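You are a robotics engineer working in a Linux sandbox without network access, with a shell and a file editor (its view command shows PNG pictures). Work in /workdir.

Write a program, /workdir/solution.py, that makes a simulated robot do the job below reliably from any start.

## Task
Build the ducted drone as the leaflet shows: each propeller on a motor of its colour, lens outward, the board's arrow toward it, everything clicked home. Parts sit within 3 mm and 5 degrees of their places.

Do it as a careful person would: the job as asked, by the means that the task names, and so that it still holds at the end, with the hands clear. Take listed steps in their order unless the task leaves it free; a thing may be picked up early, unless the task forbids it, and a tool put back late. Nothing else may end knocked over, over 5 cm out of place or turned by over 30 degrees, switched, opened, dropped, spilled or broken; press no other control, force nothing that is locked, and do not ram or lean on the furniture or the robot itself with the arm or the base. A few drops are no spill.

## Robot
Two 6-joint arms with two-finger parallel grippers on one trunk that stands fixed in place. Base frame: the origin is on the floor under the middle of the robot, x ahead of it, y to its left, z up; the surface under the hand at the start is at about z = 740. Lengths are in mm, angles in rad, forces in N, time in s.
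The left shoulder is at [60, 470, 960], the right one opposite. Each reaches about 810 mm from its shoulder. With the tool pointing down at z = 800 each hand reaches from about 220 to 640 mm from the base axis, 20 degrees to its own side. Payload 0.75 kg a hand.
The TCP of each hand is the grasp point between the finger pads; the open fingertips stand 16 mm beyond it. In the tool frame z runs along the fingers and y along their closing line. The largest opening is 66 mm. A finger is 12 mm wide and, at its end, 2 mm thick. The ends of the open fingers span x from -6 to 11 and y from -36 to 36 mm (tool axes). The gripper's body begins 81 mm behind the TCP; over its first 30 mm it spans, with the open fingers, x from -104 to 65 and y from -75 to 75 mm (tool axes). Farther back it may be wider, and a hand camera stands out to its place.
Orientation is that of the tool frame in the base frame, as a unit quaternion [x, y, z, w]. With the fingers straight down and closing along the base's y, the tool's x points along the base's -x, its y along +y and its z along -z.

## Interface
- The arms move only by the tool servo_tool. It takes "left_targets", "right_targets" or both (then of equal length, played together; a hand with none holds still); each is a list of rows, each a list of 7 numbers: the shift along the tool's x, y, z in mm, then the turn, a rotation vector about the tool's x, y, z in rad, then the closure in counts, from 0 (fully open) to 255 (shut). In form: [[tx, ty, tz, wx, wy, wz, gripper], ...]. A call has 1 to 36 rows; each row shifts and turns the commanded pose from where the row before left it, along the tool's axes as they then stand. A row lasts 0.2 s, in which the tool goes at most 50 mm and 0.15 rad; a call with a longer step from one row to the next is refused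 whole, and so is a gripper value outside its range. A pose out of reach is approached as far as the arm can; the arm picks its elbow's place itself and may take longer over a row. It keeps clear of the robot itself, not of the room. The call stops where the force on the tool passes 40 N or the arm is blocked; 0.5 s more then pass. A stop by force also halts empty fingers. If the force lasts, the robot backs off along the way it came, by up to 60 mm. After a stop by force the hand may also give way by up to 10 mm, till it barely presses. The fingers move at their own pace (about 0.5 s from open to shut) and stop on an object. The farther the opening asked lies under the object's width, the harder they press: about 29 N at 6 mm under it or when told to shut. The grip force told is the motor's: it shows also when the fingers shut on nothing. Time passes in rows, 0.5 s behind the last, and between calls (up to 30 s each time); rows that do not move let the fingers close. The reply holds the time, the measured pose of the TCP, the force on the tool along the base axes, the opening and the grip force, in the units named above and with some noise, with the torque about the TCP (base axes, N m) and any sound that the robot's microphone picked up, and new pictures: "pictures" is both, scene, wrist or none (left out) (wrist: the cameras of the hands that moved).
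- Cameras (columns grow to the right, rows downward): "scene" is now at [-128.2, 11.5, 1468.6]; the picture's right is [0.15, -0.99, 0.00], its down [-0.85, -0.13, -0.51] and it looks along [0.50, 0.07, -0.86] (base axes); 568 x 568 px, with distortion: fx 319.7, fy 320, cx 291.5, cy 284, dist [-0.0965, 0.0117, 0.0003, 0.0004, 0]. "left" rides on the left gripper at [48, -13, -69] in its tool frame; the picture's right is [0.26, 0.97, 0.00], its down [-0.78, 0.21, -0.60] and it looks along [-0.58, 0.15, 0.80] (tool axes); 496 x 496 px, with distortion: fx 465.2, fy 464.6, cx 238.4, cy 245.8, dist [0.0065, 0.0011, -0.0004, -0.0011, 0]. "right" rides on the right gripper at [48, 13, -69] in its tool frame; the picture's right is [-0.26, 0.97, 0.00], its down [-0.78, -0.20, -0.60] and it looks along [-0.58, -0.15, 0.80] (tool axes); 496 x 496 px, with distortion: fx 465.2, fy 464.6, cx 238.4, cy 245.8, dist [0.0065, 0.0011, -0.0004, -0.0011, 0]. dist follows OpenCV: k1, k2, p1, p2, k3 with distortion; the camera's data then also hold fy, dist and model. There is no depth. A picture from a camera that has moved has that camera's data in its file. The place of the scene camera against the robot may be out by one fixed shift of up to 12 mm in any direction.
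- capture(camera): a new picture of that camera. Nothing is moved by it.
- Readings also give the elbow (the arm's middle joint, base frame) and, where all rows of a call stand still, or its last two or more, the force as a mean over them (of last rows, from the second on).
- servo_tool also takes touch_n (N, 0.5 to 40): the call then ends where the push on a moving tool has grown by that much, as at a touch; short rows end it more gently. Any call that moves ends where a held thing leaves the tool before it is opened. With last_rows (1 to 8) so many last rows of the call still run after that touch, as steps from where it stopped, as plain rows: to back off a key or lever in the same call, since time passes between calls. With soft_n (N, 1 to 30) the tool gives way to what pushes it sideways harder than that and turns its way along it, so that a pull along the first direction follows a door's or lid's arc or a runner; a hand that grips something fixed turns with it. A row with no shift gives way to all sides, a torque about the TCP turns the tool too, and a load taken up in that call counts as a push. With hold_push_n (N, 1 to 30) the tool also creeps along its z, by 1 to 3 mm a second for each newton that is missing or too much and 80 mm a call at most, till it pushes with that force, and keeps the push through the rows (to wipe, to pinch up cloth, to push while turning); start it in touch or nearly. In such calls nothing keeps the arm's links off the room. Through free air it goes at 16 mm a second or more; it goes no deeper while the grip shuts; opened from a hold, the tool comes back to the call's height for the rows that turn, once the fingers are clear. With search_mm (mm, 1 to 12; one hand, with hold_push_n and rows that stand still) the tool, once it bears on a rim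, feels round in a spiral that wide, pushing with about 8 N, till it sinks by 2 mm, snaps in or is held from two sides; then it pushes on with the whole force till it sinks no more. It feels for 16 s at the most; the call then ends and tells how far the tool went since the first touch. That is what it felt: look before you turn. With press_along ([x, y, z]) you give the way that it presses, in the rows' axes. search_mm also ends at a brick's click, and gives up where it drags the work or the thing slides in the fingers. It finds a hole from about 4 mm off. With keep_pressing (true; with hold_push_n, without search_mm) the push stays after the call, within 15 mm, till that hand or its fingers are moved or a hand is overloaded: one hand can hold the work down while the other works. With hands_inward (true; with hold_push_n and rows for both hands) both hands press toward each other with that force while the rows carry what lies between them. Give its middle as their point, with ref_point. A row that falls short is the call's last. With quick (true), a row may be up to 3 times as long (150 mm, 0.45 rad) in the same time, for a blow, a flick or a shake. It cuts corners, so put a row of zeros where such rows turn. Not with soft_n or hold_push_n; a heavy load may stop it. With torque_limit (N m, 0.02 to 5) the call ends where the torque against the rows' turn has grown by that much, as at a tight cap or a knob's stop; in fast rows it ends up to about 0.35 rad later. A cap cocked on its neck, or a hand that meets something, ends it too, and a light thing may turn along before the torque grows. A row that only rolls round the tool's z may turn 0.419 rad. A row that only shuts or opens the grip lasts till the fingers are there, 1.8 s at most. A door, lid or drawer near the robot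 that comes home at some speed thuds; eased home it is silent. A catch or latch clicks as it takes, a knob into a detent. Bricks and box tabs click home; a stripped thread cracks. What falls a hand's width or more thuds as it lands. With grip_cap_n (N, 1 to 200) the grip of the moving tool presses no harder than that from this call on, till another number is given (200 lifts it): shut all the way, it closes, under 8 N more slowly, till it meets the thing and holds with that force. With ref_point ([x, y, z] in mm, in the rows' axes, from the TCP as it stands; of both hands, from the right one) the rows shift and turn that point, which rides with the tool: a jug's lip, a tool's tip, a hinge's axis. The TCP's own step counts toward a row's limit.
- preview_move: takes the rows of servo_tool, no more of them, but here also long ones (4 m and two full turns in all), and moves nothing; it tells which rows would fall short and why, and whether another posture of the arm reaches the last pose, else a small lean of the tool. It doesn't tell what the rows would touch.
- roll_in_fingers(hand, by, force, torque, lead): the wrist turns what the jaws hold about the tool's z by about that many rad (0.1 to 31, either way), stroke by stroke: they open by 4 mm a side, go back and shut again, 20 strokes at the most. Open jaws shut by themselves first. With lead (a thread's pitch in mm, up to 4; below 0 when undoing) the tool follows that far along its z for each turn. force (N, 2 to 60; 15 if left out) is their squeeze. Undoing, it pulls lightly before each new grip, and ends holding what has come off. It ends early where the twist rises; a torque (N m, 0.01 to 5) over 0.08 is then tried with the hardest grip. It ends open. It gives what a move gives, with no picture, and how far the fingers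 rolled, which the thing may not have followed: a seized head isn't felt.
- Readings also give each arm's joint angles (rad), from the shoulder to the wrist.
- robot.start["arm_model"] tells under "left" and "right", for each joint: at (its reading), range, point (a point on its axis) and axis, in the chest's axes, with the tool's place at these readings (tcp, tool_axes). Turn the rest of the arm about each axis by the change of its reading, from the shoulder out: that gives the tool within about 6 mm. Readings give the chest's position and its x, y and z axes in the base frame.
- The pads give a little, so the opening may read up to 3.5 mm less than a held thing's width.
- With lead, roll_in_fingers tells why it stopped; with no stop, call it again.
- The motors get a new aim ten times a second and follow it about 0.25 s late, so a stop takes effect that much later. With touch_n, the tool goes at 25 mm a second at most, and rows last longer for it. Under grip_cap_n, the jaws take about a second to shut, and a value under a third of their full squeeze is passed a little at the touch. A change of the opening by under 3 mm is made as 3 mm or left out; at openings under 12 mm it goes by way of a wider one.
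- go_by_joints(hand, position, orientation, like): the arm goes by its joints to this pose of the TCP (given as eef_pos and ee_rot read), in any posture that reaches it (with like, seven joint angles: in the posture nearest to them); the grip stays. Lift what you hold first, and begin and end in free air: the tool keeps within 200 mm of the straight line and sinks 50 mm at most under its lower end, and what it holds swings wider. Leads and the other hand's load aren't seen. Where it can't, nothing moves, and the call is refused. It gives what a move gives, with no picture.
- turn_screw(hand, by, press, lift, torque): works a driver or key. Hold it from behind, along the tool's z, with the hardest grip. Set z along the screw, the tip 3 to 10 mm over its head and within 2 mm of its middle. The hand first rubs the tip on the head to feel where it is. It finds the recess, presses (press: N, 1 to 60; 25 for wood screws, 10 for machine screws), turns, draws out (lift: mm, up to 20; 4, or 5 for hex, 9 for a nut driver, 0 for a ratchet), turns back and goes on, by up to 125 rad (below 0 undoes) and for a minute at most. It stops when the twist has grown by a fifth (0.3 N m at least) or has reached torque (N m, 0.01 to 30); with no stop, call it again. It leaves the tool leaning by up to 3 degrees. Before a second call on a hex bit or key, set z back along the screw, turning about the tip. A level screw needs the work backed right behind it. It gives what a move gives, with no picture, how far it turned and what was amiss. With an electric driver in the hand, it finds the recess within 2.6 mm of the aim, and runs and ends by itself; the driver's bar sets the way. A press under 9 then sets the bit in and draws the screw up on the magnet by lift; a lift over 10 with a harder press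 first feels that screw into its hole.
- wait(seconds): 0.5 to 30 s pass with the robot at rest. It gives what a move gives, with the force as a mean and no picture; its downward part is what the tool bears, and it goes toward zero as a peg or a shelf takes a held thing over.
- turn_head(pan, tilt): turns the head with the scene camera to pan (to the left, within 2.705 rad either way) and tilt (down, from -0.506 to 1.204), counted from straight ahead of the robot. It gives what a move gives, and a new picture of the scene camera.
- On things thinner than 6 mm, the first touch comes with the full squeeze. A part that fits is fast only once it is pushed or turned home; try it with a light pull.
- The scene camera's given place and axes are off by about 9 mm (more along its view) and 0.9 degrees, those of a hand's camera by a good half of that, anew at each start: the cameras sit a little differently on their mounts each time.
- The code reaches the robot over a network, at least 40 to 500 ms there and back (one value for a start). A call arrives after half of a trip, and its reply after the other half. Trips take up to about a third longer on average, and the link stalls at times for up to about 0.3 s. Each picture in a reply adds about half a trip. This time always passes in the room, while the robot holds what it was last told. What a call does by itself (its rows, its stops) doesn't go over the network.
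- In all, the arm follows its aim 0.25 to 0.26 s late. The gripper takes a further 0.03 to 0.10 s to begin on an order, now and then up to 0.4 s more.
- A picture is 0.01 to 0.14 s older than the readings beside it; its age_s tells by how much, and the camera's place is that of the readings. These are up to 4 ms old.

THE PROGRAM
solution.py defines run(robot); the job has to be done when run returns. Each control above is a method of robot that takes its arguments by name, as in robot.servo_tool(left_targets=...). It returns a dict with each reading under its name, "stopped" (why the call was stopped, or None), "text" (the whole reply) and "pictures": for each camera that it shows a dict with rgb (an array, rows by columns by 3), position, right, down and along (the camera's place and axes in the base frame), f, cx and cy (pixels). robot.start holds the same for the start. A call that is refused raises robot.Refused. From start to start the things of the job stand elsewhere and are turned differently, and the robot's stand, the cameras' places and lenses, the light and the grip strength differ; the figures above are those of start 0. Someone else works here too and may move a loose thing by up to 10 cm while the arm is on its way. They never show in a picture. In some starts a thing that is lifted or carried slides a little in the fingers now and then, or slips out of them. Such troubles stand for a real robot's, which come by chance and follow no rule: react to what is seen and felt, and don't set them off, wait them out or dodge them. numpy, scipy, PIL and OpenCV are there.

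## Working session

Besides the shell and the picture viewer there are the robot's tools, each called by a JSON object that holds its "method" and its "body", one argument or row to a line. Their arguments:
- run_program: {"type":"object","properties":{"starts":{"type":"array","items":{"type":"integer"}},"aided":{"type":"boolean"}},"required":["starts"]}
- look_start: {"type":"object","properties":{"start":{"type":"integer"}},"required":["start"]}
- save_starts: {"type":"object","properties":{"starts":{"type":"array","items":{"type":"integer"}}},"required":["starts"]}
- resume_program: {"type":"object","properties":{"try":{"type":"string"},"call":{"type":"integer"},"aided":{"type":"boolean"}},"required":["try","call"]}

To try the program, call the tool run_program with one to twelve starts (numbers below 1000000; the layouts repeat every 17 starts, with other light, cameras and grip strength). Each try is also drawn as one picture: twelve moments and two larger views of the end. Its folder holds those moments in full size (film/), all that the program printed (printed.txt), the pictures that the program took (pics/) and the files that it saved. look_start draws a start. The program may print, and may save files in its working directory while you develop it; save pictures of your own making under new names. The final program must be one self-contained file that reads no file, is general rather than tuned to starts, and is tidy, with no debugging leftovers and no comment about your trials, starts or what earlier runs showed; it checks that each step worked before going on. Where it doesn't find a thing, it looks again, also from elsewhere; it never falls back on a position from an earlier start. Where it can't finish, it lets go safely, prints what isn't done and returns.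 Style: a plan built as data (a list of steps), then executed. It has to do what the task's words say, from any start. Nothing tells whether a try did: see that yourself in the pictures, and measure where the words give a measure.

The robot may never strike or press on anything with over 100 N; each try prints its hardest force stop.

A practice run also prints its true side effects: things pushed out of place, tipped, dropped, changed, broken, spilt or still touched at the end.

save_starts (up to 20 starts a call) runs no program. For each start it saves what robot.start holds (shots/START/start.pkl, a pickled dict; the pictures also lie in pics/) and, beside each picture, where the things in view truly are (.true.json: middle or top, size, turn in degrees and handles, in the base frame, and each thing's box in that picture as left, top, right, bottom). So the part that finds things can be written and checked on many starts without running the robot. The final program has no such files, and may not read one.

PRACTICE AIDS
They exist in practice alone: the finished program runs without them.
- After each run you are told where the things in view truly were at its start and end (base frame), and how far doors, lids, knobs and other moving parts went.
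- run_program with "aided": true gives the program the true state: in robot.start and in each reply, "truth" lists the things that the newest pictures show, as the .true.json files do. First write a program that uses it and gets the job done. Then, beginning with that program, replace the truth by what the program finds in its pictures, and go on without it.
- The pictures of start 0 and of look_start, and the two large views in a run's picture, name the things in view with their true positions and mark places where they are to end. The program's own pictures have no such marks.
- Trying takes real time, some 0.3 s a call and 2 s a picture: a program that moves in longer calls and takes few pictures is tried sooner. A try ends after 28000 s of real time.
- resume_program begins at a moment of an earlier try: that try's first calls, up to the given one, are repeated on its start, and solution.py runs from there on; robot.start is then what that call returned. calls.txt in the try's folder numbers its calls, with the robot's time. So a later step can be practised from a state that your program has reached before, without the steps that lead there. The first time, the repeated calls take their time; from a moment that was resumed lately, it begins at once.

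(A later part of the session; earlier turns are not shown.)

{"method": "run_program", "body": {
  "starts": [142,143,144,145,146,147,148,149,150,151,152,153]
}}

```text
start 142: the program ran to its end; ended at 995 s after 354 calls; force stops 0; side effects: none; picture: runs/033_start142/film.png
truly, at the start (base frame, mm): ducted drone chassis middle [479.0, 36.0, 753.0], turned 2.0 degrees; flight board middle [437.0, -189.0, 756.0], turned -88.0 degrees; duct middle [383.0, 373.0, 757.0], turned -86.0 degrees; small green propeller middle [322.0, -202.0, 758.0], turned -88.0 degrees; duct middle [501.0, 381.0, 757.0], turned -86.0 degrees; small pink propeller middle [370.0, -200.0, 758.0], turned -88.0 degrees; duct middle [391.0, 256.0, 757.0], turned -86.0 degrees; small pink propeller middle [325.0, -306.0, 758.0], turned -88.0 degrees; duct middle [509.0, 263.0, 757.0], turned -86.0 degrees; small green propeller middle [373.0, -304.0, 758.0], turned -88.0 degrees; nose camera middle [457.0, -273.0, 758.0], turned 180.0 degrees; tail antenna middle [289.0, -329.0, 753.0], turned -179.0 degrees; canopy middle [518.0, -201.0, 758.0], turned -88.0 degrees; clip-in battery middle [548.0, -273.0, 757.0], turned 35.0 degrees; small parts tray middle [435.0, -251.0, 749.0], turned -88.0 degrees; duct tray middle [446.0, 318.0, 745.0], turned -86.0 degrees
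truly, at the end (base frame, mm): ducted drone chassis middle [347.0, 3.0, 753.0], turned 2.0 degrees; duct middle [409.0, 52.0, 759.0], turned 169.0 degrees; small green propeller middle [409.0, 52.0, 764.0], turned -132.0 degrees; duct middle [413.0, -41.0, 759.0], turned -179.0 degrees; small pink propeller middle [413.0, -41.0, 764.0], turned -119.0 degrees; duct middle [281.0, 48.0, 759.0], turned -10.0 degrees; small pink propeller middle [281.0, 48.0, 764.0], turned -134.0 degrees; duct middle [285.0, -46.0, 759.0], turned 156.0 degrees; small green propeller middle [285.0, -46.0, 764.0], turned -116.0 degrees; nose camera middle [349.0, -58.0, 760.0], turned 2.0 degrees; tail antenna middle [345.0, 59.0, 775.0], turned 108.0 degrees; canopy middle [347.0, 3.0, 760.0], turned 2.0 degrees; clip-in battery middle [347.0, 3.0, 778.0], turned -178.0 degrees; duct tray middle [446.0, 318.0, 745.0], turned -86.0 degrees; small parts tray middle [435.0, -251.0, 749.0], turned -88.0 degrees
317 Setback on the way to fit duct 4: the duct 4 did not click
The drone is built.

start 143: the program ran to its end; ended at 953 s after 365 calls; force stops 0; side effects: none; picture: runs/033_start143/film.png
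truly, at the start (base frame, mm): ducted drone chassis middle [537.0, 36.0, 753.0], turned 180.0 degrees; flight board middle [496.0, -164.0, 756.0], turned -95.0 degrees; duct middle [428.0, 390.0, 757.0], turned 172.0 degrees; small green propeller middle [380.0, -164.0, 758.0], turned -95.0 degrees; duct middle [548.0, 373.0, 757.0], turned -100.0 degrees; small pink propeller middle [427.0, -168.0, 758.0], turned -95.0 degrees; duct middle [445.0, 255.0, 757.0], turned -92.0 degrees; small pink propeller middle [370.0, -268.0, 758.0], turned -95.0 degrees; duct middle [563.0, 251.0, 757.0], turned -92.0 degrees; small green propeller middle [418.0, -272.0, 758.0], turned -95.0 degrees; nose camera middle [486.0, -230.0, 758.0], turned -95.0 degrees; tail antenna middle [482.0, -92.0, 748.0], turned -81.0 degrees; canopy middle [574.0, -150.0, 758.0], turned 90.0 degrees; clip-in battery middle [671.0, -134.0, 752.0], turned -15.0 degrees; small parts tray middle [487.0, -226.0, 749.0], turned -95.0 degrees; duct tray middle [505.0, 312.0, 745.0], turned -92.0 degrees
truly, at the end (base frame, mm): ducted drone chassis middle [395.0, 18.0, 753.0], turned 180.0 degrees; duct middle [330.0, -29.0, 759.0], turned 115.0 degrees; small green propeller middle [330.0, -29.0, 764.0], turned -118.0 degrees; duct middle [330.0, 65.0, 759.0], turned 115.0 degrees; small pink propeller middle [330.0, 65.0, 764.0], turned -136.0 degrees; duct middle [458.0, -29.0, 759.0], turned 116.0 degrees; small pink propeller middle [458.0, -29.0, 764.0], turned -136.0 degrees; duct middle [458.0, 65.0, 759.0], turned -120.0 degrees; small green propeller middle [458.0, 65.0, 764.0], turned -119.0 degrees; nose camera middle [394.0, 79.0, 760.0], turned -179.0 degrees; tail antenna middle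 [394.0, -38.0, 775.0], turned -77.0 degrees; canopy middle [394.0, 18.0, 760.0], turned -180.0 degrees; clip-in battery middle [394.0, 18.0, 778.0], turned 0.0 degrees; duct tray middle [504.0, 312.0, 745.0], turned -91.0 degrees; small parts tray middle [484.0, -225.0, 749.0], turned -95.0 degrees
The drone is built.

start 144: the program ran to its end; ended at 1234 s after 423 calls; force stops 0; side effects: none; picture: runs/033_start144/film.png
truly, at the start (base frame, mm): ducted drone chassis middle [516.0, 8.0, 753.0], turned -17.0 degrees; flight board middle [454.0, -200.0, 756.0], turned -90.0 degrees; duct middle [361.0, 354.0, 757.0], turned 97.0 degrees; small green propeller middle [338.0, -210.0, 758.0], turned -90.0 degrees; duct middle [497.0, 366.0, 757.0], turned -86.0 degrees; small pink propeller middle [386.0, -210.0, 758.0], turned -90.0 degrees; duct middle [388.0, 240.0, 757.0], turned -86.0 degrees; small pink propeller middle [338.0, -314.0, 758.0], turned -90.0 degrees; duct middle [506.0, 249.0, 757.0], turned -86.0 degrees; small green propeller middle [386.0, -314.0, 758.0], turned -90.0 degrees; nose camera middle [295.0, -353.0, 754.0], turned 99.0 degrees; tail antenna middle [363.0, -388.0, 748.0], turned -94.0 degrees; canopy middle [666.0, -198.0, 753.0], turned 151.0 degrees; clip-in battery middle [522.0, -317.0, 757.0], turned -68.0 degrees; small parts tray middle [450.0, -262.0, 749.0], turned -90.0 degrees; duct tray middle [443.0, 303.0, 745.0], turned -86.0 degrees
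truly, at the end (base frame, mm): ducted drone chassis middle [342.0, 2.0, 753.0], turned -14.0 degrees; duct middle [416.0, 32.0, 759.0], turned 54.0 degrees; small green propeller middle [416.0, 32.0, 764.0], turned -133.0 degrees; duct middle [393.0, -59.0, 759.0], turned 34.0 degrees; small pink propeller middle [291.0, 63.0, 764.0], turned -119.0 degrees; duct middle [291.0, 63.0, 759.0], turned -101.0 degrees; small pink propeller middle [393.0, -59.0, 764.0], turned -135.0 degrees; duct middle [269.0, -29.0, 759.0], turned 156.0 degrees; small green propeller middle [269.0, -29.0, 764.0], turned -118.0 degrees; nose camera middle [328.0, -57.0, 760.0], turned -14.0 degrees; tail antenna middle [356.0, 56.0, 775.0], turned -51.0 degrees; canopy middle [342.0, 2.0, 760.0], turned 166.0 degrees; clip-in battery middle [342.0, 2.0, 778.0], turned -14.0 degrees; duct tray middle [442.0, 303.0, 745.0], turned -86.0 degrees; small parts tray middle [450.0, -262.0, 749.0], turned -90.0 degrees
86 Setback on the way to fit the canopy: the right arm cannot reach
97 Setback on the way to fit the canopy: the hand cannot take the canopy to its seat as it holds it
347 Setback on the way to fit duct 3: the duct 3 did not click
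The drone is built.

start 145: the program ran to its end; ended at 1204 s after 358 calls; force stops 0; side effects: none; picture: runs/033_start145/film.png
truly, at the start (base frame, mm): ducted drone chassis middle [502.0, 79.0, 753.0], turned -88.0 degrees; flight board middle [441.0, -151.0, 756.0], turned -78.0 degrees; duct middle [394.0, 421.0, 757.0], turned -101.0 degrees; small green propeller middle [330.0, -184.0, 758.0], turned -78.0 degrees; duct middle [509.0, 398.0, 757.0], turned -101.0 degrees; small pink propeller middle [377.0, -174.0, 758.0], turned -78.0 degrees; duct middle [371.0, 305.0, 757.0], turned -101.0 degrees; small pink propeller middle [351.0, -286.0, 758.0], turned -78.0 degrees; duct middle [487.0, 282.0, 757.0], turned -101.0 degrees; small green propeller middle [398.0, -276.0, 758.0], turned -78.0 degrees; nose camera middle [501.0, -230.0, 758.0], turned 27.0 degrees; tail antenna middle [523.0, -281.0, 753.0], turned 1.0 degrees; canopy middle [500.0, -132.0, 758.0], turned 12.0 degrees; clip-in battery middle [612.0, -80.0, 752.0], turned -17.0 degrees; small parts tray middle [450.0, -212.0, 749.0], turned -78.0 degrees; duct tray middle [440.0, 351.0, 745.0], turned -101.0 degrees
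truly, at the end (base frame, mm): ducted drone chassis middle [356.0, 40.0, 753.0], turned -93.0 degrees; duct middle [312.0, 106.0, 759.0], turned -153.0 degrees; small green propeller middle [399.0, -27.0, 764.0], turned -137.0 degrees; duct middle [305.0, -22.0, 759.0], turned -139.0 degrees; small pink propeller middle [305.0, -22.0, 764.0], turned -125.0 degrees; duct middle [406.0, 101.0, 759.0], turned 165.0 degrees; small pink propeller middle [406.0, 101.0, 764.0], turned -139.0 degrees; duct middle [399.0, -27.0, 759.0], turned 164.0 degrees; small green propeller middle [312.0, 106.0, 764.0], turned -122.0 degrees; nose camera middle [295.0, 43.0, 760.0], turned -93.0 degrees; tail antenna middle [412.0, 36.0, 775.0], turned -71.0 degrees; canopy middle [356.0, 39.0, 760.0], turned -93.0 degrees; clip-in battery middle [356.0, 39.0, 778.0], turned -94.0 degrees; duct tray middle [440.0, 351.0, 745.0], turned -101.0 degrees; small parts tray middle [450.0, -212.0, 749.0], turned -78.0 degrees
The drone is built.

start 146: the program ran to its end; ended at 1021 s after 359 calls; force stops 0; side effects: none; picture: runs/033_start146/film.png
truly, at the start (base frame, mm): ducted drone chassis middle [467.0, 12.0, 753.0], turned -94.0 degrees; flight board middle [404.0, -200.0, 756.0], turned -90.0 degrees; duct middle [338.0, 374.0, 757.0], turned 6.0 degrees; small green propeller middle [288.0, -210.0, 758.0], turned -90.0 degrees; duct middle [460.0, 361.0, 757.0], turned -90.0 degrees; small pink propeller middle [336.0, -210.0, 758.0], turned -90.0 degrees; duct middle [342.0, 264.0, 757.0], turned 176.0 degrees; small pink propeller middle [288.0, -314.0, 758.0], turned -90.0 degrees; duct middle [461.0, 243.0, 757.0], turned -90.0 degrees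; small green propeller middle [336.0, -314.0, 758.0], turned -90.0 degrees; nose camera middle [431.0, -345.0, 758.0], turned -105.0 degrees; tail antenna middle [309.0, -148.0, 752.0], turned -4.0 degrees; canopy middle [484.0, -214.0, 758.0], turned -90.0 degrees; clip-in battery middle [590.0, -172.0, 752.0], turned 32.0 degrees; small parts tray middle [400.0, -262.0, 749.0], turned -90.0 degrees; duct tray middle [401.0, 302.0, 745.0], turned -90.0 degrees
truly, at the end (base frame, mm): ducted drone chassis middle [318.0, -9.0, 753.0], turned -80.0 degrees; duct middle [375.0, -65.0, 759.0], turned 156.0 degrees; small green propeller middle [375.0, -65.0, 764.0], turned -124.0 degrees; duct middle [283.0, -81.0, 759.0], turned 133.0 degrees; small pink propeller middle [283.0, -81.0, 764.0], turned -128.0 degrees; duct middle [353.0, 61.0, 759.0], turned 110.0 degrees; small pink propeller middle [353.0, 61.0, 764.0], turned 53.0 degrees; duct middle [261.0, 45.0, 759.0], turned 13.0 degrees; small green propeller middle [261.0, 45.0, 764.0], turned -123.0 degrees; nose camera middle [258.0, -20.0, 760.0], turned -79.0 degrees; tail antenna middle [373.0, 0.0, 775.0], turned 150.0 degrees; canopy middle [318.0, -10.0, 760.0], turned -80.0 degrees; clip-in battery middle [318.0, -10.0, 778.0], turned 100.0 degrees; duct tray middle [401.0, 302.0, 745.0], turned -90.0 degrees; small parts tray middle [400.0, -263.0, 749.0], turned -90.0 degrees
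The drone is built.

start 147: the program ran to its end; ended at 931 s after 393 calls; force stops 0; side effects: none; picture: runs/033_start147/film.png
truly, at the start (base frame, mm): ducted drone chassis middle [568.0, 27.0, 753.0], turned -82.0 degrees; flight board middle [500.0, -213.0, 756.0], turned -92.0 degrees; duct middle [435.0, 375.0, 757.0], turned -96.0 degrees; small green propeller middle [384.0, -219.0, 758.0], turned -92.0 degrees; duct middle [548.0, 382.0, 757.0], turned 7.0 degrees; small pink propeller middle [432.0, -220.0, 758.0], turned -92.0 degrees; duct middle [424.0, 257.0, 757.0], turned -96.0 degrees; small pink propeller middle [381.0, -323.0, 758.0], turned -92.0 degrees; duct middle [541.0, 246.0, 757.0], turned -96.0 degrees; small green propeller middle [429.0, -324.0, 758.0], turned -92.0 degrees; nose camera middle [495.0, -300.0, 758.0], turned 125.0 degrees; tail antenna middle [429.0, -139.0, 748.0], turned -83.0 degrees; canopy middle [599.0, -211.0, 758.0], turned 91.0 degrees; clip-in battery middle [588.0, -303.0, 757.0], turned -19.0 degrees; small parts tray middle [494.0, -274.0, 749.0], turned -92.0 degrees; duct tray middle [488.0, 310.0, 745.0], turned -96.0 degrees
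truly, at the end (base frame, mm): ducted drone chassis middle [399.0, -13.0, 753.0], turned -82.0 degrees; duct middle [361.0, -83.0, 759.0], turned 82.0 degrees; small green propeller middle [454.0, -70.0, 764.0], turned -127.0 degrees; duct middle [344.0, 44.0, 759.0], turned -123.0 degrees; small pink propeller middle [361.0, -83.0, 764.0], turned -129.0 degrees; duct middle [438.0, 57.0, 759.0], turned -177.0 degrees; small pink propeller middle [438.0, 57.0, 764.0], turned -129.0 degrees; duct middle [454.0, -70.0, 759.0], turned -85.0 degrees; small green propeller middle [344.0, 44.0, 764.0], turned -126.0 degrees; nose camera middle [339.0, -21.0, 760.0], turned -82.0 degrees; tail antenna middle [455.0, -6.0, 775.0], turned -7.0 degrees; canopy middle [399.0, -13.0, 760.0], turned 97.0 degrees; clip-in battery middle [399.0, -13.0, 778.0], turned -82.0 degrees; duct tray middle [488.0, 310.0, 745.0], turned -96.0 degrees; small parts tray middle [495.0, -274.0, 749.0], turned -92.0 degrees
The drone is built.

start 148: the program ran to its end; ended at 893 s after 356 calls; force stops 0; side effects: none; picture: runs/033_start148/film.png
truly, at the start (base frame, mm): ducted drone chassis middle [499.0, -38.0, 753.0], turned 180.0 degrees; flight board middle [454.0, -250.0, 756.0], turned -90.0 degrees; duct middle [367.0, 283.0, 757.0], turned -75.0 degrees; small green propeller middle [338.0, -260.0, 758.0], turned -90.0 degrees; duct middle [482.0, 313.0, 757.0], turned -75.0 degrees; small pink propeller middle [386.0, -260.0, 758.0], turned -90.0 degrees; duct middle [398.0, 169.0, 757.0], turned -75.0 degrees; small pink propeller middle [338.0, -364.0, 758.0], turned -90.0 degrees; duct middle [512.0, 199.0, 757.0], turned -75.0 degrees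; small green propeller middle [386.0, -364.0, 758.0], turned -90.0 degrees; nose camera middle [502.0, -310.0, 758.0], turned -69.0 degrees; tail antenna middle [512.0, -437.0, 748.0], turned -97.0 degrees; canopy middle [537.0, -245.0, 758.0], turned 77.0 degrees; clip-in battery middle [660.0, -268.0, 752.0], turned -15.0 degrees; small parts tray middle [450.0, -312.0, 749.0], turned -90.0 degrees; duct tray middle [440.0, 241.0, 745.0], turned -75.0 degrees
truly, at the end (base frame, mm): ducted drone chassis middle [356.0, -2.0, 753.0], turned -179.0 degrees; duct middle [418.0, 46.0, 759.0], turned -87.0 degrees; small green propeller middle [292.0, -51.0, 764.0], turned -118.0 degrees; duct middle [292.0, -51.0, 759.0], turned 167.0 degrees; small pink propeller middle [290.0, 43.0, 764.0], turned -119.0 degrees; duct middle [290.0, 43.0, 759.0], turned 48.0 degrees; small pink propeller middle [420.0, -48.0, 764.0], turned -135.0 degrees; duct middle [420.0, -48.0, 759.0], turned 149.0 degrees; small green propeller middle [418.0, 46.0, 764.0], turned -119.0 degrees; nose camera middle [354.0, 59.0, 760.0], turned -179.0 degrees; tail antenna middle [356.0, -58.0, 775.0], turned -13.0 degrees; canopy middle [355.0, -2.0, 760.0], turned -179.0 degrees; clip-in battery middle [355.0, -2.0, 778.0], turned 1.0 degrees; small parts tray middle [450.0, -312.0, 749.0], turned -90.0 degrees; duct tray middle [440.0, 241.0, 745.0], turned -75.0 degrees
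289 Setback on the way to fit duct 4: the left arm cannot reach
The drone is built.

start 149: the program ran to its end; ended at 1106 s after 354 calls; force stops 0; side effects: none; picture: runs/033_start149/film.png
truly, at the start (base frame, mm): ducted drone chassis middle [532.0, 47.0, 753.0], turned 16.0 degrees; flight board middle [454.0, -150.0, 756.0], turned -90.0 degrees; duct middle [378.0, 394.0, 757.0], turned -87.0 degrees; small green propeller middle [338.0, -160.0, 758.0], turned -90.0 degrees; duct middle [496.0, 400.0, 757.0], turned -87.0 degrees; small pink propeller middle [386.0, -160.0, 758.0], turned -90.0 degrees; duct middle [384.0, 276.0, 757.0], turned -87.0 degrees; small pink propeller middle [338.0, -264.0, 758.0], turned -90.0 degrees; duct middle [502.0, 282.0, 757.0], turned -87.0 degrees; small green propeller middle [386.0, -264.0, 758.0], turned -90.0 degrees; nose camera middle [468.0, -219.0, 758.0], turned -110.0 degrees; tail antenna middle [293.0, -111.0, 748.0], turned 175.0 degrees; canopy middle [534.0, -164.0, 758.0], turned -90.0 degrees; clip-in battery middle [713.0, -215.0, 752.0], turned 16.0 degrees; small parts tray middle [450.0, -212.0, 749.0], turned -90.0 degrees; duct tray middle [440.0, 338.0, 745.0], turned -87.0 degrees
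truly, at the end (base frame, mm): ducted drone chassis middle [342.0, 10.0, 753.0], turned 0.0 degrees; duct middle [406.0, 57.0, 759.0], turned 150.0 degrees; small green propeller middle [406.0, 57.0, 764.0], turned -133.0 degrees; duct middle [406.0, -37.0, 759.0], turned -144.0 degrees; small pink propeller middle [406.0, -37.0, 764.0], turned -136.0 degrees; duct middle [278.0, 57.0, 759.0], turned -27.0 degrees; small pink propeller middle [278.0, 57.0, 764.0], turned -136.0 degrees; duct middle [278.0, -37.0, 759.0], turned 68.0 degrees; small green propeller middle [278.0, -37.0, 764.0], turned -120.0 degrees; nose camera middle [342.0, -51.0, 760.0], turned 0.0 degrees; tail antenna middle [342.0, 66.0, 775.0], turned 128.0 degrees; canopy middle [342.0, 10.0, 760.0], turned 0.0 degrees; clip-in battery middle [342.0, 10.0, 778.0], turned 0.0 degrees; duct tray middle [440.0, 338.0, 745.0], turned -87.0 degrees; small parts tray middle [451.0, -212.0, 749.0], turned -90.0 degrees
The drone is built.

start 150: the program ran to its end; ended at 976 s after 341 calls; force stops 0; side effects: none; picture: runs/033_start150/film.png
truly, at the start (base frame, mm): ducted drone chassis middle [481.0, -10.0, 753.0], turned -99.0 degrees; flight board middle [454.0, -200.0, 756.0], turned -90.0 degrees; duct middle [387.0, 328.0, 757.0], turned -87.0 degrees; small green propeller middle [338.0, -210.0, 758.0], turned -90.0 degrees; duct middle [505.0, 333.0, 757.0], turned -87.0 degrees; small pink propeller middle [386.0, -210.0, 758.0], turned -90.0 degrees; duct middle [372.0, 209.0, 757.0], turned -117.0 degrees; small pink propeller middle [338.0, -314.0, 758.0], turned -90.0 degrees; duct middle [510.0, 216.0, 757.0], turned -87.0 degrees; small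 green propeller middle [386.0, -314.0, 758.0], turned -90.0 degrees; nose camera middle [282.0, -271.0, 753.0], turned -144.0 degrees; tail antenna middle [474.0, -387.0, 748.0], turned -111.0 degrees; canopy middle [541.0, -290.0, 758.0], turned -37.0 degrees; clip-in battery middle [711.0, -300.0, 752.0], turned 111.0 degrees; small parts tray middle [450.0, -262.0, 749.0], turned -90.0 degrees; duct tray middle [448.0, 272.0, 745.0], turned -87.0 degrees
truly, at the end (base frame, mm): ducted drone chassis middle [333.0, 11.0, 753.0], turned -83.0 degrees; duct middle [388.0, -47.0, 759.0], turned -169.0 degrees; small green propeller middle [388.0, -47.0, 764.0], turned -126.0 degrees; duct middle [294.0, -59.0, 759.0], turned 158.0 degrees; small pink propeller middle [294.0, -59.0, 764.0], turned -114.0 degrees; duct middle [371.0, 80.0, 759.0], turned 172.0 degrees; small pink propeller middle [371.0, 80.0, 764.0], turned 51.0 degrees; duct middle [278.0, 68.0, 759.0], turned 10.0 degrees; small green propeller middle [278.0, 68.0, 764.0], turned -112.0 degrees; nose camera middle [273.0, 3.0, 760.0], turned -83.0 degrees; tail antenna middle [388.0, 18.0, 775.0], turned 111.0 degrees; canopy middle [333.0, 11.0, 760.0], turned -83.0 degrees; clip-in battery middle [333.0, 10.0, 779.0], turned 97.0 degrees; small parts tray middle [449.0, -262.0, 749.0], turned -90.0 degrees; duct tray middle [448.0, 272.0, 745.0], turned -87.0 degrees
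The drone is built.

start 151: the program ran to its end; ended at 984 s after 375 calls; force stops 0; side effects: none; picture: runs/033_start151/film.png
truly, at the start (base frame, mm): ducted drone chassis middle [516.0, 13.0, 753.0], turned 163.0 degrees; flight board middle [445.0, -198.0, 756.0], turned -88.0 degrees; duct middle [391.0, 411.0, 757.0], turned -94.0 degrees; small green propeller middle [330.0, -213.0, 758.0], turned -88.0 degrees; duct middle [509.0, 403.0, 757.0], turned -94.0 degrees; small pink propeller middle [378.0, -211.0, 758.0], turned -88.0 degrees; duct middle [383.0, 293.0, 757.0], turned -94.0 degrees; small pink propeller middle [334.0, -317.0, 758.0], turned -88.0 degrees; duct middle [501.0, 285.0, 757.0], turned -94.0 degrees; small green propeller middle [382.0, -314.0, 758.0], turned -88.0 degrees; nose camera middle [444.0, -264.0, 758.0], turned -88.0 degrees; tail antenna middle [454.0, -302.0, 753.0], turned 11.0 degrees; canopy middle [651.0, -228.0, 753.0], turned -167.0 degrees; clip-in battery middle [528.0, -263.0, 757.0], turned 129.0 degrees; small parts tray middle [444.0, -260.0, 749.0], turned -88.0 degrees; duct tray middle [446.0, 348.0, 745.0], turned -94.0 degrees
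truly, at the end (base frame, mm): ducted drone chassis middle [371.0, 2.0, 753.0], turned 118.0 degrees; duct middle [442.0, -33.0, 759.0], turned 62.0 degrees; small green propeller middle [299.0, 36.0, 764.0], turned -121.0 degrees; duct middle [359.0, -77.0, 759.0], turned 174.0 degrees; small pink propeller middle [382.0, 80.0, 764.0], turned -123.0 degrees; duct middle [299.0, 36.0, 759.0], turned 125.0 degrees; small pink propeller middle [359.0, -77.0, 764.0], turned -138.0 degrees; duct middle [382.0, 80.0, 759.0], turned -138.0 degrees; small green propeller middle [442.0, -33.0, 764.0], turned -136.0 degrees; nose camera middle [424.0, 30.0, 760.0], turned 118.0 degrees; tail antenna middle [321.0, -24.0, 775.0], turned 13.0 degrees; canopy middle [371.0, 2.0, 760.0], turned 118.0 degrees; clip-in battery middle [371.0, 2.0, 779.0], turned 118.0 degrees; duct tray middle [446.0, 348.0, 745.0], turned -94.0 degrees; small parts tray middle [444.0, -260.0, 749.0], turned -87.0 degrees
18 Setback on the way to slide the chassis within easy reach: the chassis is not where it was
The drone is built.

start 152: the program ran to its end; ended at 995 s after 414 calls; force stops 0; side effects: none; picture: runs/033_start152/film.png
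truly, at the start (base frame, mm): ducted drone chassis middle [455.0, 94.0, 753.0], turned -98.0 degrees; flight board middle [404.0, -100.0, 756.0], turned -90.0 degrees; duct middle [317.0, 435.0, 757.0], turned 81.0 degrees; small green propeller middle [288.0, -110.0, 758.0], turned -90.0 degrees; duct middle [450.0, 419.0, 757.0], turned -88.0 degrees; small pink propeller middle [336.0, -110.0, 758.0], turned -90.0 degrees; duct middle [336.0, 297.0, 757.0], turned -88.0 degrees; small pink propeller middle [288.0, -214.0, 758.0], turned -90.0 degrees; duct middle [454.0, 301.0, 757.0], turned -88.0 degrees; small green propeller middle [336.0, -214.0, 758.0], turned -90.0 degrees; nose camera middle [241.0, -288.0, 753.0], turned 7.0 degrees; tail antenna middle [455.0, -158.0, 753.0], turned -47.0 degrees; canopy middle [484.0, -114.0, 758.0], turned -90.0 degrees; clip-in battery middle [609.0, -136.0, 752.0], turned -8.0 degrees; small parts tray middle [400.0, -162.0, 749.0], turned -90.0 degrees; duct tray middle [393.0, 358.0, 745.0], turned -88.0 degrees
truly, at the end (base frame, mm): ducted drone chassis middle [322.0, 80.0, 753.0], turned -51.0 degrees; duct middle [399.0, 60.0, 759.0], turned 14.0 degrees; small green propeller middle [399.0, 60.0, 764.0], turned -49.0 degrees; duct middle [326.0, 1.0, 759.0], turned -144.0 degrees; small pink propeller middle [318.0, 159.0, 764.0], turned 9.0 degrees; duct middle [318.0, 159.0, 759.0], turned -77.0 degrees; small pink propeller middle [326.0, 1.0, 764.0], turned -127.0 degrees; duct middle [245.0, 100.0, 759.0], turned 117.0 degrees; small green propeller middle [245.0, 100.0, 764.0], turned -49.0 degrees; nose camera middle [275.0, 42.0, 760.0], turned -51.0 degrees; tail antenna middle [365.0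, 115.0, 775.0], turned -18.0 degrees; canopy middle [322.0, 80.0, 760.0], turned -51.0 degrees; clip-in battery middle [322.0, 80.0, 778.0], turned -51.0 degrees; duct tray middle [393.0, 359.0, 745.0], turned -88.0 degrees; small parts tray middle [401.0, -161.0, 749.0], turned -90.0 degrees
The drone is built.

start 153: the program ran to its end; ended at 954 s after 347 calls; force stops 0; side effects: none; picture: runs/033_start153/film.png
truly, at the start (base frame, mm): ducted drone chassis middle [485.0, 48.0, 753.0], turned -91.0 degrees; flight board middle [445.0, -141.0, 756.0], turned -90.0 degrees; duct middle [401.0, 406.0, 757.0], turned -107.0 degrees; small green propeller middle [330.0, -151.0, 758.0], turned -90.0 degrees; duct middle [514.0, 371.0, 757.0], turned -107.0 degrees; small pink propeller middle [378.0, -151.0, 758.0], turned -90.0 degrees; duct middle [367.0, 293.0, 757.0], turned -107.0 degrees; small pink propeller middle [330.0, -255.0, 758.0], turned -90.0 degrees; duct middle [480.0, 259.0, 757.0], turned -107.0 degrees; small green propeller middle [378.0, -255.0, 758.0], turned -90.0 degrees; nose camera middle [442.0, -207.0, 758.0], turned -90.0 degrees; tail antenna middle [295.0, -133.0, 753.0], turned 77.0 degrees; canopy middle [519.0, -172.0, 758.0], turned 88.0 degrees; clip-in battery middle [552.0, -238.0, 757.0], turned -164.0 degrees; small parts tray middle [442.0, -203.0, 749.0], turned -90.0 degrees; duct tray middle [441.0, 332.0, 745.0], turned -107.0 degrees
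truly, at the end (base frame, mm): ducted drone chassis middle [334.0, 28.0, 753.0], turned -90.0 degrees; duct middle [288.0, 92.0, 759.0], turned -137.0 degrees; small green propeller middle [381.0, -37.0, 764.0], turned -119.0 degrees; duct middle [287.0, -36.0, 759.0], turned 137.0 degrees; small pink propeller middle [382.0, 91.0, 764.0], turned -137.0 degrees; duct middle [382.0, 91.0, 759.0], turned 72.0 degrees; small pink propeller middle [287.0, -36.0, 764.0], turned -121.0 degrees; duct middle [381.0, -37.0, 759.0], turned -50.0 degrees; small green propeller middle [288.0, 92.0, 764.0], turned -105.0 degrees; nose camera middle [273.0, 28.0, 760.0], turned -91.0 degrees; tail antenna middle [390.0, 27.0, 775.0], turned 119.0 degrees; canopy middle [334.0, 28.0, 760.0], turned 90.0 degrees; clip-in battery middle [334.0, 28.0, 778.0], turned 90.0 degrees; duct tray middle [441.0, 332.0, 745.0], turned -107.0 degrees; small parts tray middle [442.0, -204.0, 749.0], turned -89.0 degrees
The drone is built.
```

```bash
cd /workdir; grep MISTRUST runs/033_*/notes.txt | cut -c1-100; R=033_start144; awk '$1>=70 && $1<=125' runs/$R/notes.txt | grep -v "option\|trim\|fingers" | cut -c1-170; echo; R=033_start148; awk '$1>=280 && $1<=300' runs/$R/notes.txt | grep -v "option\|trim\|fingers" | cut -c1-170; R=033_start151; awk '$1>=14 && $1<=30' runs/$R/notes.txt | grep -v "option\|trim\|fingers" | cut -c1-170
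```

```text
runs/033_start151/notes.txt: 18 MISTRUST head
 72    track right canopy share 1.00 hits 209 odd 0.3 blur 4/1 [-0.08 -0.04 -0.08  0.1   0.19 -0.07] (667.8 -204.8 740.4) yaw 60.7 tilt 0.1
 72   align [-1.3  -0.85 -0.    0.18 -0.17  0.79]
 73 grip canopy gap 37.10 off [-1.1  -1.05  1.02  0.48 -0.55  0.65]
 75    track right canopy share 1.00 hits 252 odd 0.3 blur 9/21 [-0.21 -0.49  0.06 -0.25 -0.16  0.1 ] (665.6 -207.2 776.5) yaw 59.9 tilt 1.8
 76    track right canopy share 0.10 hits 57 odd 3.2 blur 0/0 [-0.03 -0.31  0.27 -0.19  0.04  0.49] (349.3 -0.7 788.2) yaw 73.6 tilt 0.4
 76    track right canopy share 0.92 hits 196 odd 18.8 blur 10/17 [ 3.33 -0.18  0.64 -0.78 -5.7   2.11] (348.2 -1.7 782.3) yaw 74.2 tilt 3.0
 76    track right chassis share 0.97 hits 250 odd 1.9 blur 7/3 [ 0.2   0.3  -0.09  0.89  1.23 -0.31] (347.8 1.1 741.7) yaw -106.0 tilt 0.2
 77    track right canopy share 0.93 hits 213 odd 0.2 blur 0/0 [ 0.07  0.07  0.1   0.02 -0.07  0.06] (350.7 1.4 767.1) yaw 74.1 tilt 0.7
 77    track right chassis share 0.95 hits 236 odd 0.5 blur 5/1 [ 0.11  0.18 -0.03  0.22  0.38 -0.24] (348.0 0.6 740.8) yaw -106.0 tilt 0.1
 77   went to 19.00 [-0.57 -0.56  0.12  1.44 -2.42 19.43] [2.1 0.7 1.9]
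 79    track right canopy share 0.90 hits 208 odd 0.1 blur 0/0 [ 0.04  0.03  0.04  0.01 -0.04  0.04] (349.9 2.4 766.8) yaw 74.1 tilt 0.9
 79    track right chassis share 0.93 hits 242 odd 0.6 blur 0/0 [ 0.03  0.06 -0.01  0.19  0.22  0.11] (348.1 0.8 740.5) yaw -106.1 tilt 0.0
 79   align [ 0.    0.15 -0.19 -0.07  0.69 -0.19]
 84    track right canopy share 0.90 hits 213 odd 0.0 blur 0/0 [ 0.03  0.01  0.    0.   -0.03  0.  ] (349.5 2.5 766.0) yaw 73.7 tilt 1.2
 84    track right chassis share 0.92 hits 236 odd 0.5 blur 3/1 [ 0.03  0.   -0.03 -0.15  0.42 -0.23] (348.3 0.4 740.8) yaw -106.2 tilt 0.1
 84   align [-0.15  0.55  0.17  0.35  0.07  0.09]
 85    track right canopy share 0.94 hits 179 odd 0.0 blur 0/0 [ 0.03 -0.01  0.03 -0.   -0.03 -0.01] (347.0 1.5 758.0) yaw 74.1 tilt 0.7
 85    track right chassis share 0.93 hits 259 odd 0.1 blur 7/5 [-0.07  0.08  0.06  0.15 -0.17 -0.02] (348.0 0.5 740.2) yaw -106.1 tilt 0.1
 85   went to 0.00 [-0.51 -0.47  0.21  0.66  1.18 10.8 ] [-0.4 -0.7  1.4]
 86    track right canopy share 0.94 hits 198 odd 0.1 blur 0/0 [-0.02 -0.04  0.1   0.   -0.01  0.05] (351.7 -0.2 754.6) yaw 73.6 tilt 0.4
 86    track right chassis share 0.90 hits 254 odd 0.1 blur 7/9 [-0.03  0.15 -0.07  0.    0.03  0.03] (348.2 0.5 740.4) yaw -106.0 tilt 0.1
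 86   went to 0.00 [-0.42 -0.16 -0.28  0.2  -3.56  7.3 ] [-3.9 -3.5  2.9]
 86 SETBACK the right arm cannot reach 
 90 ASTRAY right
 93    track right canopy share 0.96 hits 198 odd 0.1 blur 0/0 [ 0.02  0.06 -0.06 -0.01 -0.02 -0.04] (488.7 -459.1 767.5) yaw 60.4 tilt 0.4
 97    track right canopy share 1.00 hits 200 odd 0.1 blur 12/9 [ 0.32  0.13  0.18 -0.3  -0.14 -0.06] (490.0 -461.1 739.9) yaw 60.0 tilt 0.1
 97 SETBACK the hand cannot take the canopy to its seat as it holds it 
101 taking canopy 1.83 right
102    track right canopy share 1.00 hits 239 odd 1.1 blur 7/1 [-0.35 -0.19 -0.23  0.01  1.44  0.85] (491.3 -459.9 740.1) yaw 60.0 tilt 0.4
103    track right canopy share 1.00 hits 309 odd 0.6 blur 4/1 [ 0.01 -0.19 -0.07  0.14  0.45  0.13] (490.9 -460.0 740.2) yaw 60.0 tilt 0.4
105    track right canopy share 1.00 hits 281 odd 0.6 blur 4/1 [ 0.07 -0.06 -0.04  0.43 -0.02  0.07] (490.5 -459.9 740.0) yaw 60.0 tilt 0.4
107    track right canopy share 1.00 hits 246 odd 0.3 blur 0/0 [ 0.06  0.06  0.   -0.16  0.03  0.05] (490.8 -460.2 740.0) yaw 60.1 tilt 0.2
107   align [ 0.39  0.31 -0.11 -1.38 -0.1  -0.44]
108 grip canopy gap 37.10 off [ 0.46  0.19 -0.11 -0.69 -1.16 -0.27]
110    track right canopy share 0.92 hits 266 odd 0.1 blur 6/11 [ 0.18  0.22  0.1   0.    0.   -0.21] (489.1 -461.5 783.9) yaw 59.8 tilt 0.5
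111    track right canopy share 0.92 hits 258 odd 29.5 blur 0/0 [-0.32 -0.13 -0.22 -0.01 -1.    1.16] (346.8 0.7 782.1) yaw 74.1 tilt 0.3
111    track right chassis share 0.84 hits 178 odd 0.8 blur 7/3 [ 0.08  0.13 -0.15 -0.07  0.94 -0.24] (348.4 1.1 741.1) yaw -105.9 tilt 0.1
112    track right canopy share 0.94 hits 270 odd 11.6 blur 0/0 [ 0.07 -0.05 -0.03  0.03 -0.57  0.52] (347.9 2.2 764.0) yaw 74.1 tilt 0.2
112    track right chassis share 0.80 hits 194 odd 0.8 blur 0/0 [ 0.09 -0.14 -0.03  0.03 -0.18 -0.37] (348.0 0.7 740.5) yaw -106.0 tilt 0.2
112   went to 19.00 [ 0.01 -0.36  0.13  1.5   0.49 17.06] [-4.6 -6.9  1.5]
114    track right canopy share 0.94 hits 293 odd 7.3 blur 0/0 [ 0.06 -0.09 -0.04  0.02 -0.43  0.36] (349.2 2.5 764.2) yaw 73.9 tilt 0.4
114    track right chassis share 0.81 hits 193 odd 0.5 blur 0/0 [ 0.03 -0.08 -0.07  0.02  0.15 -0.14] (348.2 0.9 740.6) yaw -106.0 tilt 0.1
114   align [ 0.22  0.03  0.13  0.05  0.24 -0.04]
115    track right canopy share 0.95 hits 321 odd 5.9 blur 0/0 [ 0.06 -0.17 -0.12  0.01 -0.37  0.29] (348.1 0.1 754.9) yaw 73.9 tilt 0.4
115    track right chassis share 0.82 hits 224 odd 0.1 blur 6/3 [-0.03 -0.11 -0.06  0.06  0.2   0.09] (348.3 1.1 740.4) yaw -106.0 tilt 0.1
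115   went to 0.00 [-0.13  0.14 -0.08 -0.9  -0.13  7.9 ] [1.  2.4 1.4]
116    track right canopy share 0.95 hits 326 odd 4.8 blur 0/0 [ 0.03 -0.16 -0.1   0.01 -0.33  0.25] (347.9 1.4 748.6) yaw 73.9 tilt 0.1
116    track right chassis share 0.84 hits 242 odd 0.0 blur 6/3 [-0.02 -0.05  0.02  0.12 -0.05 -0.12] (348.0 0.9 740.4) yaw -106.0 tilt 0.0
116   went to 0.00 [ 0.08 -0.12 -0.06  0.55  0.21  1.54] [ -6.3 -12.3   6.6]
117 TEXT heard: snap
117   pressed 11 [348.61   2.18 759.98] [ 3.   2.8 17.4] 37.10
120    track right chassis share 0.84 hits 379 odd 0.7 blur 0/0 [ 0.02 -0.05 -0.09 -0.01  0.47 -0.03] (348.4 1.2 740.7) yaw -106.0 tilt 0.1
120    track right canopy share 0.99 hits 344 odd 0.2 blur 5/5 [-0.42  0.14  0.07  0.01  0.12 -0.11] (348.2 1.2 747.5) yaw 74.0 tilt 0.4
120   checked [ 0.03 -0.38  0.02  0.13  0.    0.14]
120 STEP fit the antenna time 343
120 taking antenna 0.37 right
121    track right antenna share 0.91 hits 94 odd 2.3 blur 5/1 [ 0.61  1.06  0.92  1.74 -0.52  0.12] (391.7 -394.5 748.1) yaw 175.7 tilt 90.0
122    track right antenna share 0.90 hits 140 odd 0.5 blur 4/1 [ 0.51  0.26  0.4   0.47  0.01 -0.29] (391.8 -395.5 748.5) yaw 175.7 tilt 89.7
123    track right antenna share 0.90 hits 179 odd 0.8 blur 4/1 [ 0.1   0.01  0.01  0.52 -0.16  0.  ] (391.9 -395.3 748.4) yaw 175.7 tilt 89.7
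125    track right antenna share 0.91 hits 185 odd 0.5 blur 0/0 [ 0.48  1.33  1.02  0.05 -0.13  0.07] (391.8 -395.7 748.3) yaw 175.7 tilt 89.7
125   align [ 1.79  0.01  0.04  0.18 -0.71 -0.11]

280    track right chassis share 0.83 hits 974 odd 1.1 blur 6/3 [ 0.05  0.25 -0.08  0.96  1.16 -0.12] (346.2 -5.1 741.3) yaw 90.4 tilt 0.3
280    track right duct 3 share 0.98 hits 303 odd 0.9 blur 10/5 [-0.96  0.21  0.27  0.87  0.98 -1.12] (282.5 -53.3 748.3) yaw -119.7 tilt 0.6
283   pressed 11 [282.72 -52.06 760.52] [ 0.6  1.5 17.6] 65.10
284 TEXT heard: snap
284   pressed 17 [282.46 -52.59 759.08] [ 4.7  7.2 20.2] 64.80
287    track right chassis share 0.84 hits 883 odd 0.5 blur 5/3 [ 0.01  0.13  0.    0.19  0.66 -0.05] (346.5 -5.4 740.9) yaw 90.4 tilt 0.2
287    track right duct 3 share 0.95 hits 293 odd 0.5 blur 6/3 [-0.67 -0.11 -0.17 -0.02 -0.19  0.4 ] (282.9 -53.0 747.1) yaw -119.6 tilt 0.6
287   checked [ 0.43  0.4  -0.   -0.14  0.14 -0.34]
287 STEP fit duct 4 time 730
287 taking duct 4 11.65 left
289    track left duct 4 share 1.00 hits 178 odd 8.3 blur 12/3 [-11.34  77.53 -44.99   0.04   0.21   0.9 ] (506.4 201.8 744.7) yaw 90.8 tilt 0.8
289 SETBACK the left arm cannot reach 
293 taking duct 4 11.61 left
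294    track left duct 4 share 1.00 hits 177 odd 0.7 blur 0/0 [-0.25 -0.14  0.12  0.3   0.15  0.18] (506.3 202.2 744.9) yaw 90.7 tilt 0.7
295    track left duct 4 share 1.00 hits 257 odd 3.6 blur 4/1 [-1.01  0.37 -0.61 -0.24  0.   -0.92] (505.6 201.6 745.3) yaw 91.4 tilt 1.3
296    track left duct 4 share 0.93 hits 230 odd 4.4 blur 4/1 [-0.39 -0.32 -0.09  0.14 -0.04  1.39] (506.8 202.2 744.3) yaw 91.2 tilt 1.3
299    track left duct 4 share 0.92 hits 222 odd 2.1 blur 3/1 [-0.31 -0.17 -0.35 -0.09  0.26  0.4 ] (506.6 202.1 744.9) yaw 91.3 tilt 1.4
299   align [ 1.32 -1.24  0.08  0.22  0.81  0.13]
300 grip duct 4 gap 1.90 off [ 1.09  1.2  -0.35  0.06 -0.45  0.02]
 14    track right parts tray share 0.98 hits 183 odd 1.8 blur 5/1 [-0.26  0.26  0.06  1.76  0.66 -0.62] (447.7 -257.4 740.5) yaw -177.9 tilt 0.4
 14    track right battery share 1.00 hits 77 odd 0.3 blur 0/0 [ 0.05  0.12  0.22 -0.25  0.22  0.55] (535.3 -265.6 745.0) yaw 38.8 tilt 0.2
 14    track right nose camera share 1.00 hits 70 odd 2.2 blur 0/0 [ 0.69 -0.24 -0.71 -0.5   0.2   1.3 ] (454.7 -264.9 744.0) yaw -178.0 tilt 1.5
 14    found right antenna share 1.00 hits 94 odd 0.3 blur 24/11 [-2.96 -1.49 -0.54 -0.32 -0.12 -1.94] (486.3 -298.9 753.9) yaw -169.6 tilt 89.6
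 15    track right parts tray share 0.99 hits 166 odd 16.7 blur 5/1 [ 0.12 -0.4  -0.23 -2.07  2.65  2.7 ] (451.9 -260.0 738.5) yaw -177.9 tilt 0.5
 15    track right battery share 1.00 hits 54 odd 17.5 blur 0/0 [ 0.6   0.07  0.26  2.55 -0.14  4.03] (536.9 -261.6 741.7) yaw 38.8 tilt 0.5
 15    track right flight board share 0.98 hits 56 odd 3.0 blur 0/0 [-0.97  0.29  0.21 -0.49 -0.37  2.01] (455.0 -196.7 750.1) yaw -178.4 tilt 1.5
 15    track right nose camera share 0.94 hits 74 odd 6.6 blur 0/0 [-0.06  0.99  0.01  1.07 -0.14  2.21] (455.6 -264.3 743.1) yaw -178.1 tilt 0.9
 15    track right antenna share 1.00 hits 54 odd 6.4 blur 0/0 [-1.97  8.21  3.96  0.61  0.07  4.45] (487.8 -300.3 751.3) yaw -170.2 tilt 91.0
 15    found right pink propeller 1 share 0.91 hits 115 odd 1.3 blur 24/5 [-0.78  0.39  0.5  -0.99 -0.19 -5.59] (381.5 -210.3 755.6) yaw 92.8 tilt 1.0
 16    track right parts tray share 0.92 hits 168 odd 2.2 blur 5/1 [-0.11 -0.06  0.23  0.99  1.31  0.17] (450.0 -259.4 739.9) yaw -178.5 tilt 0.2
 16    track right nose camera share 1.00 hits 50 odd 2.5 blur 3/1 [ 0.85 -0.11 -0.31 -0.71  0.24 -0.6 ] (454.1 -266.6 745.7) yaw -178.3 tilt 1.8
 16    track right antenna share 1.00 hits 59 odd 0.6 blur 0/0 [ 0.66  0.52  0.17  0.05  0.14 -1.43] (486.1 -299.6 753.9) yaw -170.0 tilt 90.3
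 16    track right pink propeller 1 share 0.94 hits 48 odd 9.0 blur 3/1 [-0.7   1.02 -0.67 -0.9   0.87  2.91] (383.2 -210.2 753.3) yaw 94.1 tilt 1.8
 16    found right pink propeller 2 share 0.91 hits 117 odd 1.0 blur 23/5 [-0.55  0.17  0.32 -0.68 -0.12 -5.38] (336.1 -317.3 755.4) yaw 93.3 tilt 0.6
 16    found right green propeller 1 share 0.91 hits 104 odd 0.9 blur 21/5 [-0.23 -0.48  1.32 -0.29 -1.13 -5.11] (384.5 -315.3 754.8) yaw 91.1 tilt 0.3
 17    track right parts tray share 0.93 hits 215 odd 1.8 blur 4/1 [-0.01 -0.28 -0.07 -0.31 -1.31  0.74] (447.2 -260.2 738.3) yaw -178.0 tilt 0.4
 17    track right flight board share 1.00 hits 51 odd 0.5 blur 0/0 [-0.34 -0.27 -0.3  -0.2  -0.02 -1.37] (451.1 -196.2 753.6) yaw -177.8 tilt 1.1
 17    track right nose camera share 1.00 hits 59 odd 13.0 blur 0/0 [ 0.82 -0.82  0.91  1.17  1.28 -0.78] (453.0 -263.4 746.3) yaw -179.4 tilt 1.8
 17    track right pink propeller 1 share 0.92 hits 104 odd 0.5 blur 0/0 [ 0.   -0.31 -0.26 -0.13  0.16 -0.52] (380.5 -210.3 755.1) yaw 94.0 tilt 1.7
 17    track right pink propeller 2 share 0.85 hits 97 odd 4.6 blur 0/0 [-0.19  0.95 -0.24  0.61  0.47  2.92] (336.7 -316.5 753.1) yaw 93.9 tilt 1.2
 17    track right green propeller 1 share 0.73 hits 11 odd 0.6 blur 0/0 [-0.4  -0.12 -0.04  0.16  0.09  1.14] (384.0 -315.2 753.9) yaw 91.0 tilt 0.7
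 17    found right green propeller 2 share 0.89 hits 108 odd 1.0 blur 23/5 [-0.27  0.48  0.46 -0.75 -0.31 -5.26] (331.5 -212.0 755.3) yaw 91.3 tilt 0.7
 17 STEP slide the chassis within easy reach time 79
 17 workplace (370.0 0.0 740.0) yaw 86.5 tilt 0.0 right cost 19 from 378 free 17
 18    track right chassis share 0.49 hits 375 odd 57.3 blur 17/31 [-0.92  2.76 -0.83 28.49  6.11  5.86] (520.7 12.3 741.0) yaw 74.0 tilt 1.7
 18    track right chassis share 0.51 hits 395 odd 38.2 blur 20/45 [-0.99  2.52 -0.73 28.72  6.21  6.72] (521.2 12.8 740.4) yaw 73.7 tilt 1.7
 18 MISTRUST head
 18 SETBACK the chassis is not where it was 
 22    turn chassis [395. 222.]
 22    found right chassis share 0.93 hits 699 odd 5.0 blur 30/55 [-0.14  0.02  0.02 -0.39 -0.36 -4.88] (518.7 13.1 743.3) yaw 72.2 tilt 0.1
 22 workplace (370.0 0.0 740.0) yaw 27.2 tilt 0.0 left cost 15 from 358 free 14
 24    track left chassis share 0.92 hits 583 odd 0.9 blur 59/77 [-0.28  1.44 -3.36 -0.19  1.64 -0.36] (519.2 11.8 741.4) yaw 75.8 tilt 0.9
 25    track left chassis share 0.95 hits 647 odd 0.2 blur 4/1 [-0.   -0.09  0.   -0.14 -0.3  -0.07] (515.5 14.0 740.0) yaw 72.5 tilt 0.1
 26    track left chassis share 0.95 hits 554 odd 0.5 blur 3/1 [-0.01  0.04 -0.03  0.24  0.31 -0.14] (515.8 14.5 740.5) yaw 72.6 tilt 0.0
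 30    track left chassis share 0.95 hits 550 odd 0.1 blur 4/1 [ 0.   -0.   -0.04 -0.09 -0.1  -0.06] (515.5 14.2 740.2) yaw 72.6 tilt 0.0
 30   align [-0.11  0.21  0.05 -0.4   0.54 -0.66]
```

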